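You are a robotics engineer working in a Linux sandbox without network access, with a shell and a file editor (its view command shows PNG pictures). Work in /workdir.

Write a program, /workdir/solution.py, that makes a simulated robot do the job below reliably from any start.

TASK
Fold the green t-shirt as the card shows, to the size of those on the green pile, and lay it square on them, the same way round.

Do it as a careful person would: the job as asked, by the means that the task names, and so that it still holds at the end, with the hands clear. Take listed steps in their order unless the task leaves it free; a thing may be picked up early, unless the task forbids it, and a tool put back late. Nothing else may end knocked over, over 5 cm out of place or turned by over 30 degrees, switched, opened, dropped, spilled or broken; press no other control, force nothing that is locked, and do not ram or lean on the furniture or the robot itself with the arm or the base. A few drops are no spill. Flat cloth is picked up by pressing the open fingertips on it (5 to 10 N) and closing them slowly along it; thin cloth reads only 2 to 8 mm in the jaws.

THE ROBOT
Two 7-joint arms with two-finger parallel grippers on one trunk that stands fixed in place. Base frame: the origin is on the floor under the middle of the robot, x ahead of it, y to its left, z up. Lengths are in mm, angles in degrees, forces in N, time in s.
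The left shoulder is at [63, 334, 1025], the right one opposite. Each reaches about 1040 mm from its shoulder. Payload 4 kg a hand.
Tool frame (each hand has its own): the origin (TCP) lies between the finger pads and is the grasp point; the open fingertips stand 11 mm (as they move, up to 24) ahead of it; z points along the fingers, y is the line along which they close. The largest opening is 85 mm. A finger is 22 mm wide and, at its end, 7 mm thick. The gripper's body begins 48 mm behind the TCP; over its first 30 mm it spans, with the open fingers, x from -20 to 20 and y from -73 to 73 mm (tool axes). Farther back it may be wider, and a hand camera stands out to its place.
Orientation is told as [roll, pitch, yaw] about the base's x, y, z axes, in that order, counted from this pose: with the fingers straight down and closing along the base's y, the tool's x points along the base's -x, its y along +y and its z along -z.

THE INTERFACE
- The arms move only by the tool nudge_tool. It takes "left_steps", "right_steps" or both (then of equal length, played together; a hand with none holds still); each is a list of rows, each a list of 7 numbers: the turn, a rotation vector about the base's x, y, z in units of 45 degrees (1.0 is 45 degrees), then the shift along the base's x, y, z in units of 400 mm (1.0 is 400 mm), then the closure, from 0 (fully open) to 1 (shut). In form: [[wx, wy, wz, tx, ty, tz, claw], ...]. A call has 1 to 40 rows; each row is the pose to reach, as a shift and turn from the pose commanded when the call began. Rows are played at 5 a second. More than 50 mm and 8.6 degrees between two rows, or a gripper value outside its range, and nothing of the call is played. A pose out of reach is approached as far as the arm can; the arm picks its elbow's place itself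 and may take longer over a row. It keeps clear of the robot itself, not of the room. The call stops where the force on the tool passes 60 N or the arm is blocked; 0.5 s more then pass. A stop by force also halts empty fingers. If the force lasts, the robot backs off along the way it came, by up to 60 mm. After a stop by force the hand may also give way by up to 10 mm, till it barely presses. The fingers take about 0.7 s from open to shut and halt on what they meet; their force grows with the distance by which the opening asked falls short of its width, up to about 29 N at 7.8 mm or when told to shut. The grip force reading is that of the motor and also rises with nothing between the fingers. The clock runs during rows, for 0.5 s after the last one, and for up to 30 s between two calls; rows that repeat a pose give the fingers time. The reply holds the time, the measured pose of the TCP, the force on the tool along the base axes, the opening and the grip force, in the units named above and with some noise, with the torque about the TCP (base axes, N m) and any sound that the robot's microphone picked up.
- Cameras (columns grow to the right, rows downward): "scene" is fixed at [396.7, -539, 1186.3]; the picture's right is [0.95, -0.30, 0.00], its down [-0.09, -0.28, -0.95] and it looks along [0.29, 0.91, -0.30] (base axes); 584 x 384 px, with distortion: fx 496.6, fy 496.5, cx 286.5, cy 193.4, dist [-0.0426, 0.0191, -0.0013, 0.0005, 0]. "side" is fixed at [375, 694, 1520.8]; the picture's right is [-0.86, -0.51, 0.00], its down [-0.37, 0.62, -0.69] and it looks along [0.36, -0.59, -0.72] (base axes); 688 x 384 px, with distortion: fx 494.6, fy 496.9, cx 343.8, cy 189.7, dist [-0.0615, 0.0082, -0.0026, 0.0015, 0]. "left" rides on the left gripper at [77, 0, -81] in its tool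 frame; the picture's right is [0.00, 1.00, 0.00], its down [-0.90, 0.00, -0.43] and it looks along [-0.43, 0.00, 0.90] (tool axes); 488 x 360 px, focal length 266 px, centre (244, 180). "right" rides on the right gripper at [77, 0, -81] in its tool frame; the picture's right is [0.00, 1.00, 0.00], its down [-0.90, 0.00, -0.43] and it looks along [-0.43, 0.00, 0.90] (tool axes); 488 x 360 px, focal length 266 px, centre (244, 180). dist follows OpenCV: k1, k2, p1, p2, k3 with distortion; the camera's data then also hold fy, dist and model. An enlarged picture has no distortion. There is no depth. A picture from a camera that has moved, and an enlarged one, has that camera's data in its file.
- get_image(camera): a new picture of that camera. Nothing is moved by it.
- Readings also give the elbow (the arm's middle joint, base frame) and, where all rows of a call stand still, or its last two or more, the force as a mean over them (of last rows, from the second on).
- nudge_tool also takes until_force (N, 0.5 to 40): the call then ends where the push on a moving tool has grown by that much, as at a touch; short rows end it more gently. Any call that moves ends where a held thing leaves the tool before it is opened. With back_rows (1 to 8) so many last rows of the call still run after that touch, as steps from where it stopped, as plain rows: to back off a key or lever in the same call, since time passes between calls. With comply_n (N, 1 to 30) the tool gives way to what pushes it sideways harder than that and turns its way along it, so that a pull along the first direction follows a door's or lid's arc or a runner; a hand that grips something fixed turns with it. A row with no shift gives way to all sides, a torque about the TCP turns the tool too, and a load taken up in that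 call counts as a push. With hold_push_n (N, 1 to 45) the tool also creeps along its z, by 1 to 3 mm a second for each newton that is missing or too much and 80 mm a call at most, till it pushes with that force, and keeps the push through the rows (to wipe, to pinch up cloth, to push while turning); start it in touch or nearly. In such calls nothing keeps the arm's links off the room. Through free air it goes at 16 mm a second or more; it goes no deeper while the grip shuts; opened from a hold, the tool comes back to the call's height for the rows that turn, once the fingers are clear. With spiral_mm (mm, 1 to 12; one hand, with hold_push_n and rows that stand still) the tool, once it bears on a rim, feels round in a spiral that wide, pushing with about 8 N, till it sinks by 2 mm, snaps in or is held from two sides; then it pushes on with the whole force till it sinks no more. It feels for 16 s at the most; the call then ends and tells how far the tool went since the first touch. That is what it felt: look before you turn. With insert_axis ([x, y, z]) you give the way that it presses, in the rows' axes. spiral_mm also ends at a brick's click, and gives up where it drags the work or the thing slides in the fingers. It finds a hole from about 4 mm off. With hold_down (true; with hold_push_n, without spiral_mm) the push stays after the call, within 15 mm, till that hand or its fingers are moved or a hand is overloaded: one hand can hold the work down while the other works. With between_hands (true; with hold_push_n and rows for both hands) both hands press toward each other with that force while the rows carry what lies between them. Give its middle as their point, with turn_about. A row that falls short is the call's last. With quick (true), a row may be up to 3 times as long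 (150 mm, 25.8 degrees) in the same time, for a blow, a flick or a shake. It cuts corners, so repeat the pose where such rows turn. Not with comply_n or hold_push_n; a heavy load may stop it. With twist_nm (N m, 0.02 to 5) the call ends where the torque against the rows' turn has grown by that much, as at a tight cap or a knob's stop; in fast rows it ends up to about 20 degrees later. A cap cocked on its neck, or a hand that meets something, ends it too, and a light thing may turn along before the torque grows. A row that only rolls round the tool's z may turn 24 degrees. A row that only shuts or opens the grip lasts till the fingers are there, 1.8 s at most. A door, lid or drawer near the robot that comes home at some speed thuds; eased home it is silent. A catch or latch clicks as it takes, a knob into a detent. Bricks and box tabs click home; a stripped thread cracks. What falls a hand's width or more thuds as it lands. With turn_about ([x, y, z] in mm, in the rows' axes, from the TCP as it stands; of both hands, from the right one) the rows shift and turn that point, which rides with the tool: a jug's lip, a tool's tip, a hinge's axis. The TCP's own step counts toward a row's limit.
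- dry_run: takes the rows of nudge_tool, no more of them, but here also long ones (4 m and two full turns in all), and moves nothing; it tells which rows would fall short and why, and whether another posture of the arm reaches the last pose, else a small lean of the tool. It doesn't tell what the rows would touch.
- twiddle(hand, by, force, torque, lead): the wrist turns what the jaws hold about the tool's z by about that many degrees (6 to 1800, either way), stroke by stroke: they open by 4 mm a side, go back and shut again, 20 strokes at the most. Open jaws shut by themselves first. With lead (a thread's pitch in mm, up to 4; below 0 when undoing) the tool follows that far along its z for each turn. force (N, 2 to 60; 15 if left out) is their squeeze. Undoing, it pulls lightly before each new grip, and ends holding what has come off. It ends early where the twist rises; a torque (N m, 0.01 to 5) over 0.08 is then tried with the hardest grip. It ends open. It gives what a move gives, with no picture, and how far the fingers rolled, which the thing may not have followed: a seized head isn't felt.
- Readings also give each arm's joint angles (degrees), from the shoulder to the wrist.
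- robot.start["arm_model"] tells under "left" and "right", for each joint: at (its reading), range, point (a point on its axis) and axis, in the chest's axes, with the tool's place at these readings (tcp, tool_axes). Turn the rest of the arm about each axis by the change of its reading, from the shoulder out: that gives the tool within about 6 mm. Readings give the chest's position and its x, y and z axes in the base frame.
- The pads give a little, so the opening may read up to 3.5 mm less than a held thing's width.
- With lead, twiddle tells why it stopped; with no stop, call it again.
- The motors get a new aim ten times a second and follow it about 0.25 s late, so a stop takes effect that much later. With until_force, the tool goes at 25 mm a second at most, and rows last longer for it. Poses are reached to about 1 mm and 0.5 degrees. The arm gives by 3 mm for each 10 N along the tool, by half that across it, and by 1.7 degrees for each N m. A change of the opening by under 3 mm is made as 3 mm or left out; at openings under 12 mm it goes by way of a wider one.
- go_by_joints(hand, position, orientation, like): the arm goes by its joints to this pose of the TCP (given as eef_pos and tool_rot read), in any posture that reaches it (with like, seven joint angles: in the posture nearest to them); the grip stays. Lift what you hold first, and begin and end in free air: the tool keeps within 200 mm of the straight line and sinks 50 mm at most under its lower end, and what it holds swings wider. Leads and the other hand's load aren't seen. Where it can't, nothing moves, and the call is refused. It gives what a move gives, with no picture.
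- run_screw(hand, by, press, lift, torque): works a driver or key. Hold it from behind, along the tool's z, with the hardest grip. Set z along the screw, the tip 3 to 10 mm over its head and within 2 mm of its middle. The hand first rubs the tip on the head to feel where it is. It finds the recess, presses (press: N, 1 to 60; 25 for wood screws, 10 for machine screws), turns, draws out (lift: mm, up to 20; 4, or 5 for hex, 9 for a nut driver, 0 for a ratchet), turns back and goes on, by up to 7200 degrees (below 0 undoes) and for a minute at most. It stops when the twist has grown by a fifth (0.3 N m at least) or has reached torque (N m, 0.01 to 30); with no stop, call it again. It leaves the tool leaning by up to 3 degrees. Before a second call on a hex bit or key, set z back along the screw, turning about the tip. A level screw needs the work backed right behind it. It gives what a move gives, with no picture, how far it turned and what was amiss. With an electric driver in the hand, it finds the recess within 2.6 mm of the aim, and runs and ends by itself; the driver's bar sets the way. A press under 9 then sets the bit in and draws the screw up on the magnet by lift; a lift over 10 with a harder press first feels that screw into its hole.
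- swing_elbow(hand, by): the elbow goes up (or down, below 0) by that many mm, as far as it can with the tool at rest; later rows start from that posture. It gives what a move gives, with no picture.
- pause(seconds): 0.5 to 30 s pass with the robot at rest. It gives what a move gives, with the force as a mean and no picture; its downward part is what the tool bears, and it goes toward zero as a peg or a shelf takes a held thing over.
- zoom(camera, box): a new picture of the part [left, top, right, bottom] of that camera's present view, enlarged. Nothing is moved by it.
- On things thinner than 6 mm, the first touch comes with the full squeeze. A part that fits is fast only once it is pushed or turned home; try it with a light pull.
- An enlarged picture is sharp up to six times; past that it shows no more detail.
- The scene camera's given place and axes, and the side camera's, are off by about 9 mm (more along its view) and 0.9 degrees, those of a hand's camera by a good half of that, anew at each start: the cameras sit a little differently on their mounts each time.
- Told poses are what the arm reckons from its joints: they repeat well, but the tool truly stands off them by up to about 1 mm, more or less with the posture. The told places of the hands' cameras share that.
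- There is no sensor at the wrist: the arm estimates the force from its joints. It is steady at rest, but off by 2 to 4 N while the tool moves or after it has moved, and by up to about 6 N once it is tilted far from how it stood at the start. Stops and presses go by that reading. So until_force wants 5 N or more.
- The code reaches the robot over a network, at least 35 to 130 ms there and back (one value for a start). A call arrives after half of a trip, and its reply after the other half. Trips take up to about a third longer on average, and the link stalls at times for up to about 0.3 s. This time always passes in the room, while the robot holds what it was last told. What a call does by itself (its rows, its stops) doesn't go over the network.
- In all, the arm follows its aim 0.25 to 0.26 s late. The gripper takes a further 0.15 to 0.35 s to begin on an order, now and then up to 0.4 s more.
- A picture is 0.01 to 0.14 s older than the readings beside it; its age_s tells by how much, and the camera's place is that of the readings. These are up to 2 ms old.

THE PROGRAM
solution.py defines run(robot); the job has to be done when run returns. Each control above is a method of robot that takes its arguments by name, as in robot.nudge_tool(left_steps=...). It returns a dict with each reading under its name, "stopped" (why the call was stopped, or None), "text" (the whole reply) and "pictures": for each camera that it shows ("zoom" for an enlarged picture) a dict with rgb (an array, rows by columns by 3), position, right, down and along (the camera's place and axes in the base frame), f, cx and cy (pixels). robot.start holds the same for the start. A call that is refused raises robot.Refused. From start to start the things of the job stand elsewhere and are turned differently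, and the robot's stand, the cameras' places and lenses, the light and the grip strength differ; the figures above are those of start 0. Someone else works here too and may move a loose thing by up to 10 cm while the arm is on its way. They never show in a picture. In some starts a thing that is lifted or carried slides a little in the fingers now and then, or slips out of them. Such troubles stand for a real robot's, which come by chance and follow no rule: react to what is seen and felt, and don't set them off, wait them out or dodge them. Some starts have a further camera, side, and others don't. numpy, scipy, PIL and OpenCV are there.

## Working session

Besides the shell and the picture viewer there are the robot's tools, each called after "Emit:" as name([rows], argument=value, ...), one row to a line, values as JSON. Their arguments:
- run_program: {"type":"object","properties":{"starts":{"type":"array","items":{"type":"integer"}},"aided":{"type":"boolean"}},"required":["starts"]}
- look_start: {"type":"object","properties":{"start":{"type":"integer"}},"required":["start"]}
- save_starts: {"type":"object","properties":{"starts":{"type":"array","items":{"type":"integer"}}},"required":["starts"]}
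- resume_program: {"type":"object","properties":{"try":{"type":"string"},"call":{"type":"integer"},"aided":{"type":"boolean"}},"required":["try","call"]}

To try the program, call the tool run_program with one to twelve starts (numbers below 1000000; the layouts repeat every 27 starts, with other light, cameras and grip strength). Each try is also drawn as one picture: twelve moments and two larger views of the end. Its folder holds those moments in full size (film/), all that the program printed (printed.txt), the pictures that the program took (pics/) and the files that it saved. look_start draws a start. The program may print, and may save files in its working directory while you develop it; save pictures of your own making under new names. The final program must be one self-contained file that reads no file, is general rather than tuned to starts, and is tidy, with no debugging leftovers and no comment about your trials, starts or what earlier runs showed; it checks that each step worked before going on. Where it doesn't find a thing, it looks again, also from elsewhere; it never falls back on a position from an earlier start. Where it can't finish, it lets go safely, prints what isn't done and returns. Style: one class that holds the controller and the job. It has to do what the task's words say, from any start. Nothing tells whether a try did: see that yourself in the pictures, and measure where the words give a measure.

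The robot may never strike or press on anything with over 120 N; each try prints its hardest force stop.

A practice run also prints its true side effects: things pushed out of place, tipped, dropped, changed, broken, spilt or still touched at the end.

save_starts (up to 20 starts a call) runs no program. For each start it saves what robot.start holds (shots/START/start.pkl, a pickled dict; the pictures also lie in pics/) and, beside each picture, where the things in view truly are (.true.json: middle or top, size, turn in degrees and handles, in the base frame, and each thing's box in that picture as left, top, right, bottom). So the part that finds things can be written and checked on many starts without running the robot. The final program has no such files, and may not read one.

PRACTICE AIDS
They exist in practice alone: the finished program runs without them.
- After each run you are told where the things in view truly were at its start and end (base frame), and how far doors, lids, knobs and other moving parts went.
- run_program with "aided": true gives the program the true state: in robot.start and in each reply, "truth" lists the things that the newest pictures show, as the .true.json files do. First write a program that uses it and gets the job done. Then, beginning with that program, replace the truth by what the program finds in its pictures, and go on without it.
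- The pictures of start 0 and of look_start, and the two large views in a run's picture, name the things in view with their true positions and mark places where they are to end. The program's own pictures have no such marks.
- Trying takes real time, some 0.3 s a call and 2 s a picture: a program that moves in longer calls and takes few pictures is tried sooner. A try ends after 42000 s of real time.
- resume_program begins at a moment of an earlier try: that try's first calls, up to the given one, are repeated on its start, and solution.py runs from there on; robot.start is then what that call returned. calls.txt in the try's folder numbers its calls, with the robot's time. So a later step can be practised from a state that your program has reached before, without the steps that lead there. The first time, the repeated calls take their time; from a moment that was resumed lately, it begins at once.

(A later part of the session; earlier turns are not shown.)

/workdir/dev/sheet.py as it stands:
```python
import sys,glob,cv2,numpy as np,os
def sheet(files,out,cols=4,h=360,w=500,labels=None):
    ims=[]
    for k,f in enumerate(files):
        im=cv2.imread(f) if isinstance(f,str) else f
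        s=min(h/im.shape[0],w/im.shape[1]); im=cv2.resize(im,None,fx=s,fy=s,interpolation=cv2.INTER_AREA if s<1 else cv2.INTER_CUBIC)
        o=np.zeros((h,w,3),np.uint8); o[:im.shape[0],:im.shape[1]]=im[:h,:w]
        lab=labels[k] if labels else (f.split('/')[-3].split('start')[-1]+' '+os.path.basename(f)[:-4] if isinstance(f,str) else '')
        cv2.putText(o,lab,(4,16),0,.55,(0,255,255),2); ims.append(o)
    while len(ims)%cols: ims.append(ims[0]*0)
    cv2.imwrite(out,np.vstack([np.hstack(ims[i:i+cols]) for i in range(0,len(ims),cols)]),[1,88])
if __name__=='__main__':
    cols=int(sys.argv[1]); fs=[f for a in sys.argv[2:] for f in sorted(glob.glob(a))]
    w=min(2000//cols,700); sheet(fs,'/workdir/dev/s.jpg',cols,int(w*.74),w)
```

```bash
            found = side["sleeve"] > 0.6 and shirt["area"] > 55000
            length = np.ptp(shirt["outline"][:, 1])
            if found and self.lies_ready(shirt, side):
                return shirt, side
            if last == self.shake_out and length > 390:
                last = self.stretch_out
                self.stretch_out(shirt)
            elif found and self.can_take(shirt, side):
                last = self.spread
                self.spread(shirt, side)
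            else:
                if found:
                    end, depth = self.corner(shirt, side["tip"], side["axes"][:, 0], 20), 14
                elif last == self.shake_out:
                    end, depth = self.corner(shirt, shirt["centre"] - [0, 600], np.array([0, -1])), 12
                else:
                    end, depth = self.lobe(shirt), 24
                last = self.shake_out
                self.shake_out(*end, depth)
        raise RuntimeError("the shirt does not spread")

    def can_take(self, shirt, side):
        """Whether both hands reach the side without crossing."""
        grips = self.side_grips(shirt, side)
        between = grips["left"][0] - grips["right"][0]
        return (between[1] > -60 and 250 < np.linalg.norm(between) < 400 and all(
            np.linalg.norm(grips[hand][0] - SHOULDER[hand][:2]) < 950 for hand in HANDS))

    def fold_side(self, shirt, side):
        """Folds the open side and its sleeve in, to the pile's width."""
        u, v = side["axes"].T
        width = self.pile["width"]
        hinge_out = np.clip(width - self.far_fold(shirt, side)[0], width / 2 - 15, width / 2 + 15)
        ends = side["origin"] + np.outer(hinge_out, u) + np.outer([0, HEM_CORNER[1]], v)
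        along = normed(ends[1] - ends[0])
        mirror = 2 * np.outer(along, along) - np.eye(2)
        grips = self.side_grips(shirt, side)
        self.pinch(grips, self.JAW, thickness=4)
        ways = {}
        for hand, (point, _, inward) in grips.items():
            start = point + inward * self.JAW / 2
            hinge = ends[0] + along * ((start - ends[0]) @ along)
            heading = self.pose[hand][3], self.carried(hand, mirror, hinge)
            ways[hand] = self.arc(hand, hinge, start, self.SIDE_LOOP, heading, (20, 45, 70, 90, 110, 135, 160, 180), 9)
        self.move(ways)
        self.release({hand: -self.WIPE * u for hand in HANDS})
        return self.check(-v, HEM_CORNER[1], 8)

    def check(self, axis, length, height):
        """Measures the shirt after a fold; it has to be a clean rectangle of the right size."""
        box = self.measure(self.survey(height), axis)
        if not (box and abs(box["width"] - self.pile["width"]) < 20 and abs(box["length"] - length) < 22
                and box["out"] < 14 and box["fill"] > 0.85):
            raise RuntimeError("a fold has come out badly")
        return box

    def end_grips(self, box, depth):
        """Where to take the end of a rectangle that is away from the collar: at both corners."""
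        axis, grips = box["axis"], {}
        for hand, side in zip(HANDS, (-1, 1)):
            line = box["middle"] + side * (box["width"] / 2 - 17) * box["across"]
            close = box["outline"][abs((box["outline"] - line) @ box["across"]) < 9]
            grips[hand] = (line + axis * (((close - line) @ axis).min() + depth), bearing(box["across"]), axis)
        return grips

    def fold_hem(self, strip):
        """Draws the strip within reach of both hands and folds its hem up to the collar."""
        self.find_pile()
        axis, length = strip["axis"], self.pile["length"]
        grips = self.end_grips(strip, self.HEM_JAW / 2 - 3)
        self.pinch(grips, self.HEM_JAW, thickness=8, right_lean=25)
        fold = strip["middle"] + axis * (strip["length"] / 2 - length)
        shift = max(0, fold[1] - max(150, self.pile["outline"][:, 1].max() + 85)) / axis[1]
        mirror = np.eye(2) - 2 * np.outer(axis, axis)
        ways = {}
        for hand, (point, _, _) in grips.items():
            start = point + axis * (self.HEM_JAW / 2 - shift)
            hinge = start + axis * ((fold - start) @ axis - shift)
            drawn = start + axis * self.trailing(120, strip["length"])
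            heading = self.pose[hand][3], self.carried(hand, mirror, hinge)
            tilt = 25 * unit(heading[0]) * (hand == "right")
            way = [self.at(hand, height=30), self.at(hand, point + 0.4 * (drawn - point), 120, tilt=tilt),
                   self.at(hand, drawn, 120, tilt=tilt)]
            swing = self.arc(hand, hinge, start, self.HEM_LOOP, heading, (70, 90, 110, 130, 150, 165, 180), 16)
            ways[hand] = way + [np.add(pose, [0, 0, 0, 0, *tilt, 0]) for pose in swing]
        self.move({hand: way[:6] for hand, way in ways.items()})
        self.glance()
        self.move({hand: way[6:] for hand, way in ways.items()})
        self.release({hand: self.WIPE * axis for hand in HANDS}, self.HEM_JAW)
        return self.check(axis, length, 15)

    def glance(self):
        pass

    def turn_over(self, packet):
        """Hangs the packet by its fold and lays it on the pile, print up."""
        self.find_pile()
        pile, axis, length = self.pile, packet["axis"], packet["length"]
        grips = self.end_grips(packet, self.TURN_JAW / 2 - 5)
        self.pinch(grips, self.TURN_JAW, thickness=22, right_lean=25)
        middle = np.mean([self.pose[hand][:2] for hand in HANDS], axis=0)
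        inset = self.TURN_JAW / 2
        goal = pile["middle"] - pile["axis"] * (length / 2 - inset)
        turn = nearest_turn(bearing(pile["axis"]) - bearing(-axis), 90)
        hang = length - inset
        high = self.pile_height + hang + 35
        lifted, over = middle + 0.45 * hang * axis, goal + (hang + 35) * pile["axis"]
        stations = [(middle + 20 * axis, 45, 0), (lifted, hang, 0)]
        stations += [(lifted + share * (over - lifted), high, share) for share in (0.1, 0.3, 0.5, 0.7, 0.85, 1)]
        stations += [(goal + share * (over - goal), self.pile_height + 8 + share * (hang - 10), 1)
                     for share in (1, 0.5, 0.1, 0)]
        ways = {}
        for hand in HANDS:
            now, ways[hand] = self.pose[hand], []
            for place, height, share in stations:
                spin = turning(share * turn)
                ways[hand].append([*(place + spin @ (now[:2] - middle)), height, now[3] + share * turn,
                                   *(spin @ now[4:6] + 25 * share * pile["axis"]), 0])
        self.move({hand: way[:8] for hand, way in ways.items()})
        self.glance()
        self.move({hand: way[8:] for hand, way in ways.items()}, speed=150)
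        self.release({hand: -self.WIPE * pile["axis"] for hand in HANDS}, self.TURN_JAW)
        self.look(self.pile_view(pile["middle"]))

    def work(self):
        self.prepare()
        for _ in range(4):
            try:
                self.turn_over(self.fold_hem(self.fold_side(*self.open_out())))
                return
            except RuntimeError as trouble:
                print("Starting again:", trouble)
                self.let_go()
        print("Not done: the shirt is not folded on the pile.")


def run(robot):
    ShirtFolder(robot).work()
E
cat > vtest.py <<'E'
import sys,glob,time; sys.path.insert(0,'/workdir/dev')
from view import load
from core import *
from sheet import sheet
class R: start={}
def topimg(s,p,h):
    axes,place=s.camera(p,s.mount); lens=[[p["f"],0,p["cx"]-.5],[0,p["f"],p["cy"]-.5],[0,0,1]]
    plane=np.column_stack([[STEP,0,0],[0,STEP,0],[*CORNER,s.table+h]-place])
    return cv2.warpPerspective(np.ascontiguousarray(p['rgb'][:,:,::-1]),lens@axes.T@plane,SIZE,flags=cv2.INTER_LINEAR|cv2.WARP_INVERSE_MAP)
def px(p): return np.round((np.array(p)-CORNER)/STEP).astype(np.int32)
def show(im,x0=440,x1=960,y0=40,y1=800):
    a,b=px([x0,y0]),px([x1,y1]); return np.ascontiguousarray(im[a[1]:b[1],a[0]:b[0]].transpose(1,0,2)[::-1,::-1])
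if __name__=='__main__':
    ims=[];labs=[]
    for f in [f for a in sys.argv[1:] for f in sorted(glob.glob(a))]:
        p=load(f); s=ShirtFolder(R); s.edge=497; s.mount=p.get('mount',s.mount); t=time.time()
        G=[g for g in s.garments(p,4) if g['centre'][1]>60]; im=topimg(s,p,4)
        g=G[0]; side=s.find_side(g); cv2.polylines(im,[px(g['outline'])],True,(255,255,0),1)
        for c in PATTERN.values(): cv2.polylines(im,[px(side['origin']+np.array(c)@side['axes'].T)],False,(0,0,255),1)
        for h,(q,_,_) in s.side_grips(g,side).items(): cv2.circle(im,px(q).tolist(),3,(255,0,255),-1)
        e,i=s.lobe(g); cv2.line(im,px(e).tolist(),px(e+24*i).tolist(),(255,255,255),2)
        ims.append(show(im)); labs.append(f.split('start')[1].replace('/my/',' ')[:10]+' '+' '.join('%.2f'%side[k] for k in PATTERN)+' A%d P%d'%(g['area']/1000,len(g['print'])*2.25)); print(labs[-1],round(time.time()-t,2),s.can_take(g,side),e.round(),round(bearing(i)))
    sheet(ims,'/workdir/dev/s.jpg',4,345,500,labs)
E
cd ..; python3 dev/vtest.py "runs/009_start*/my/*g3_all.pkl" "runs/009_start[12][03]/my/*g[14]_all.pkl"
```

```text
10 018_g3_ 0.28 0.90 0.91 0.16 A83 P0 0.26 False [873. 243.] 126
13 013_g3_ 0.88 0.93 0.95 0.19 A91 P0 0.25 False [860. 195.] 107
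14 018_g3_ 0.50 0.68 0.14 0.00 A47 P146 0.19 False [828. 639.] 175
16 024_g3_ 0.18 0.58 0.27 0.00 A48 P2569 0.19 False [825. 641.] -169
20 013_g3_ 0.65 0.72 0.14 0.00 A39 P965 0.19 False [838. 627.] 171
22 013_g3_ 0.87 0.92 0.96 0.16 A92 P0 0.23 False [874. 215.] 114
23 024_g3_ 0.97 0.95 0.93 0.23 A101 P0 0.23 True [817.  99.] 106
24 013_g3_ 0.86 0.91 0.92 0.07 A93 P0 0.23 False [882. 189.] 117
25 013_g3_ 0.86 0.90 0.83 0.15 A95 P0 0.22 True [840. 125.] 120
26 029_g3_ 0.80 0.88 0.86 0.09 A97 P0 0.23 True [838. 157.] 120
5 019_g3_a 0.88 0.89 0.77 0.25 A107 P0 0.24 True [854. 648.] -121
6 013_g3_a 0.28 0.92 0.88 0.13 A84 P0 0.22 False [921. 305.] 143
10 003_g1_ 0.30 0.69 0.06 0.00 A36 P0 0.16 False [750.  56.] 129
10 029_g4_ 0.49 0.71 0.44 0.44 A112 P3501 0.22 False [886. 563.] -159
13 004_g1_ 0.74 0.59 0.01 0.00 A54 P0 0.18 False [636. 707.] -124
13 024_g4_ 0.49 0.77 0.15 0.57 A107 P3575 0.22 False [787. 223.] 128
20 004_g1_ 0.49 0.69 0.01 0.00 A54 P0 0.18 False [634. 715.] -123Traceback (most recent call last):
  File "/workdir/dev/vtest.py", line 18, in <module>
    g=G[0]; side=s.find_side(g); cv2.polylines(im,[px(g['outline'])],True,(255,255,0),1)
      ~^^^
IndexError: list index out of range
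```

View /workdir/dev/s.jpg

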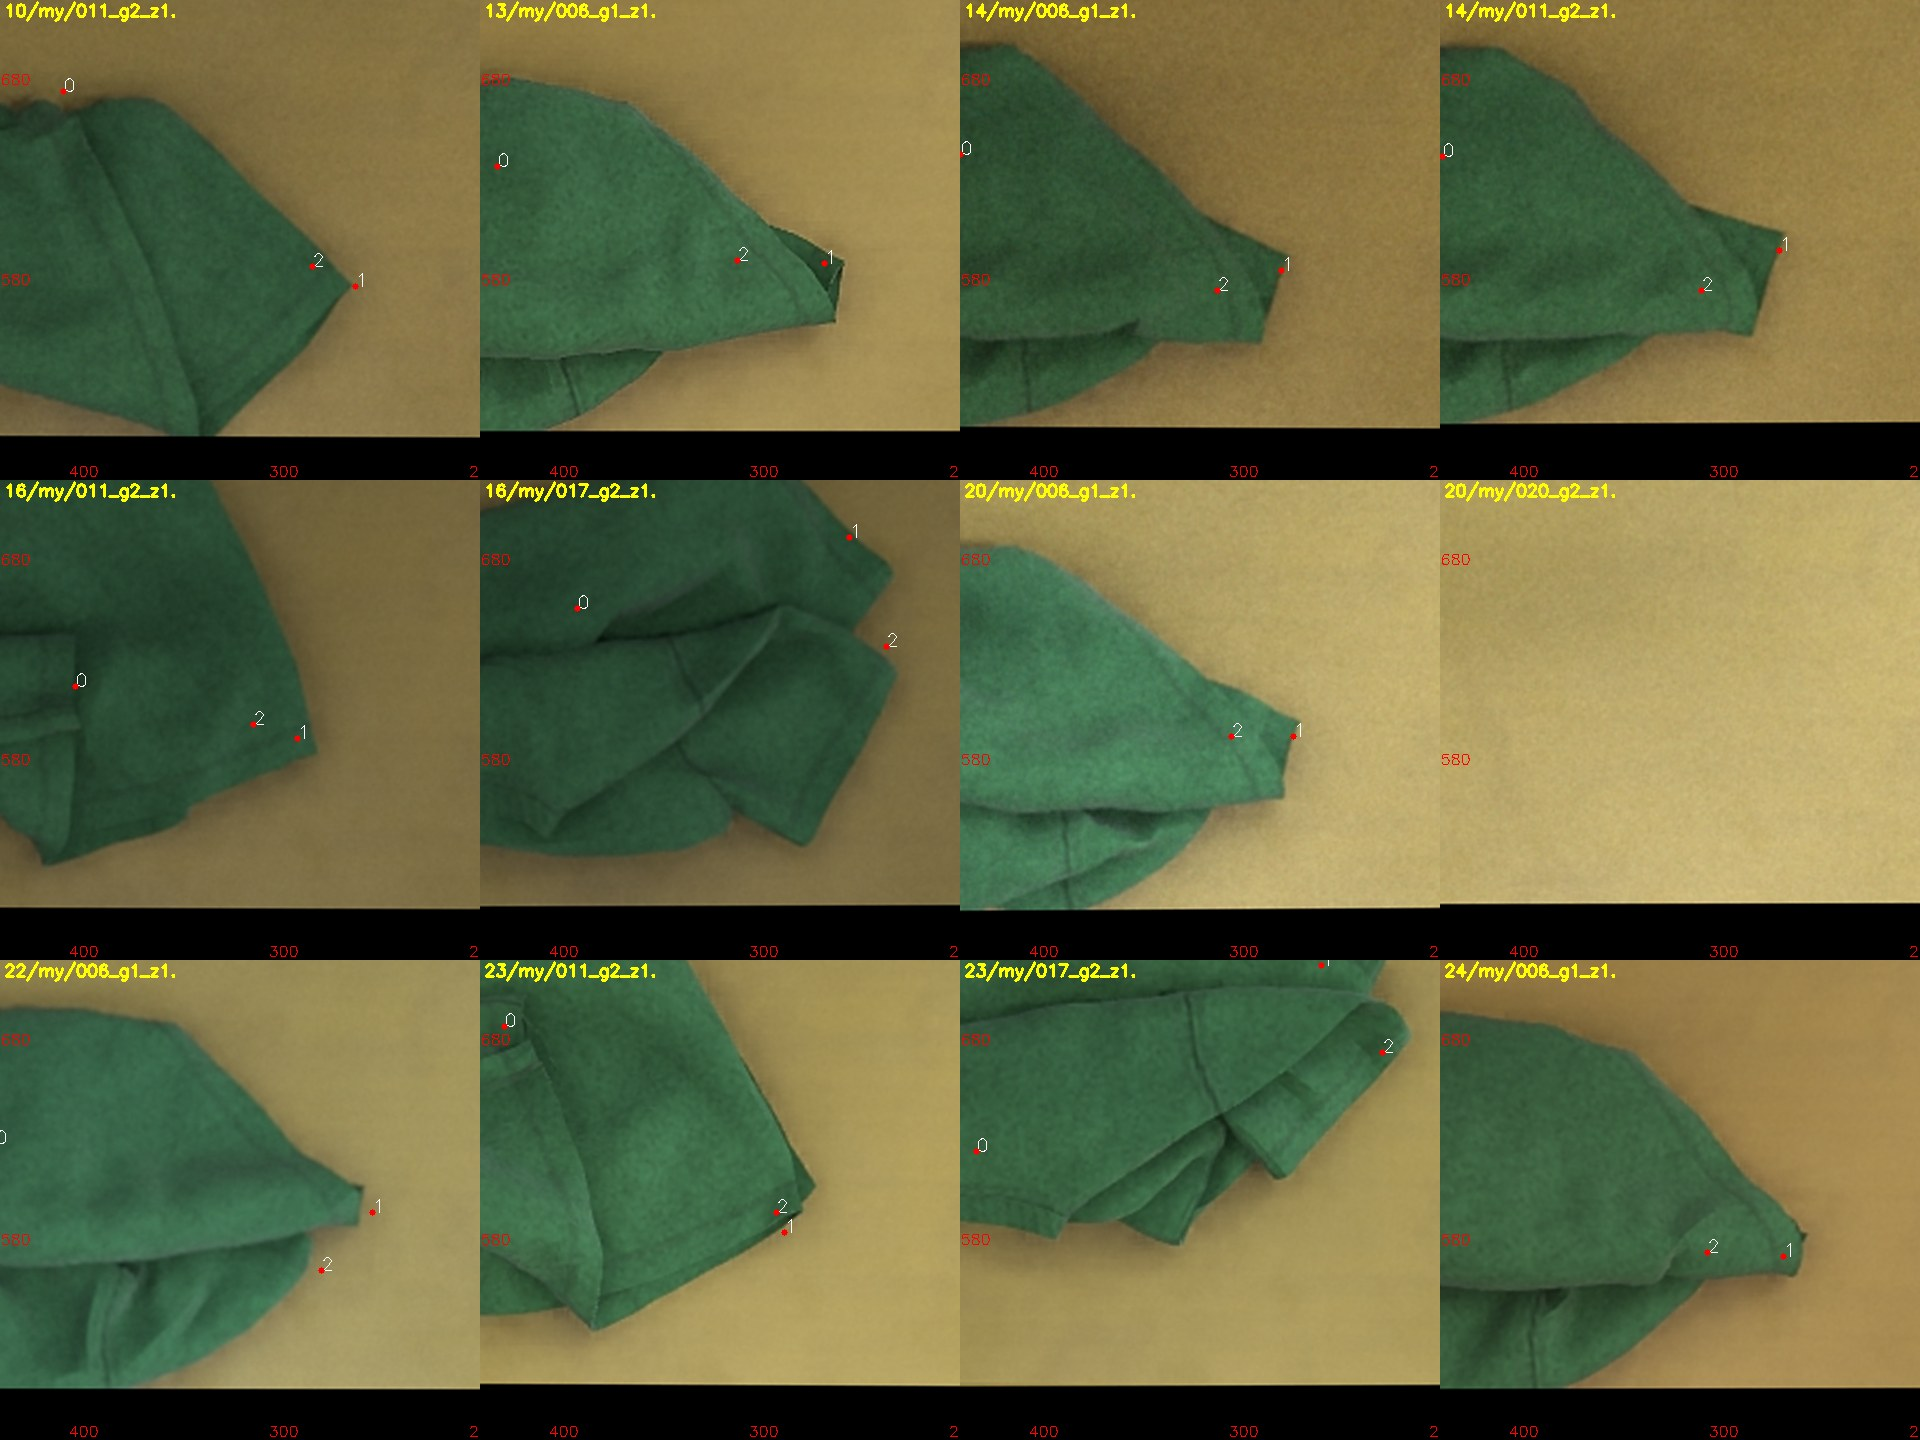

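```bash
cd /workdir; sed -i "s/G=\[g for g in s.garments(p,4) if g\['centre'\]\[1\]>60\]/G=sorted(s.garments(p,4),key=lambda g:-g['area']*(g['centre'][1]>60))/" dev/vtest.py; python3 dev/vtest.py "runs/009_start*/my/*g3_all.pkl" "runs/009_start[12][036]/my/*g4*_all.pkl"  "runs/009_start[12]6/my/*g1_all.pkl" "runs/010_start1/my/007*" | tail -9
```

```text
6 013_g3_a 0.28 0.92 0.88 0.13 A84 P0 0.23 False [921. 305.] 143
10 029_g4_ 0.49 0.71 0.44 0.44 A112 P3501 0.24 False [886. 563.] -159
13 024_g4_ 0.49 0.77 0.15 0.57 A107 P3575 0.25 False [787. 223.] 128
13 035_g4b 0.78 0.80 0.26 0.32 A113 P3510 0.25 True [858. 570.] -144
23 035_g4_ 0.54 0.73 0.78 0.93 A122 P4549 0.26 True [490. 530.] -21
26 040_g4_ 0.80 0.68 0.93 0.96 A122 P4974 0.26 True [476. 567.] -28
16 003_g1_ 0.60 0.69 0.01 0.00 A38 P0 0.18 False [762.  58.] 143
26 003_g1_ 0.15 0.64 0.06 0.00 A38 P0 0.18 False [753.  31.] 106
1 007_cal. 0.52 0.70 0.08 0.00 A37 P0 0.18 False [757.  70.] 138
```

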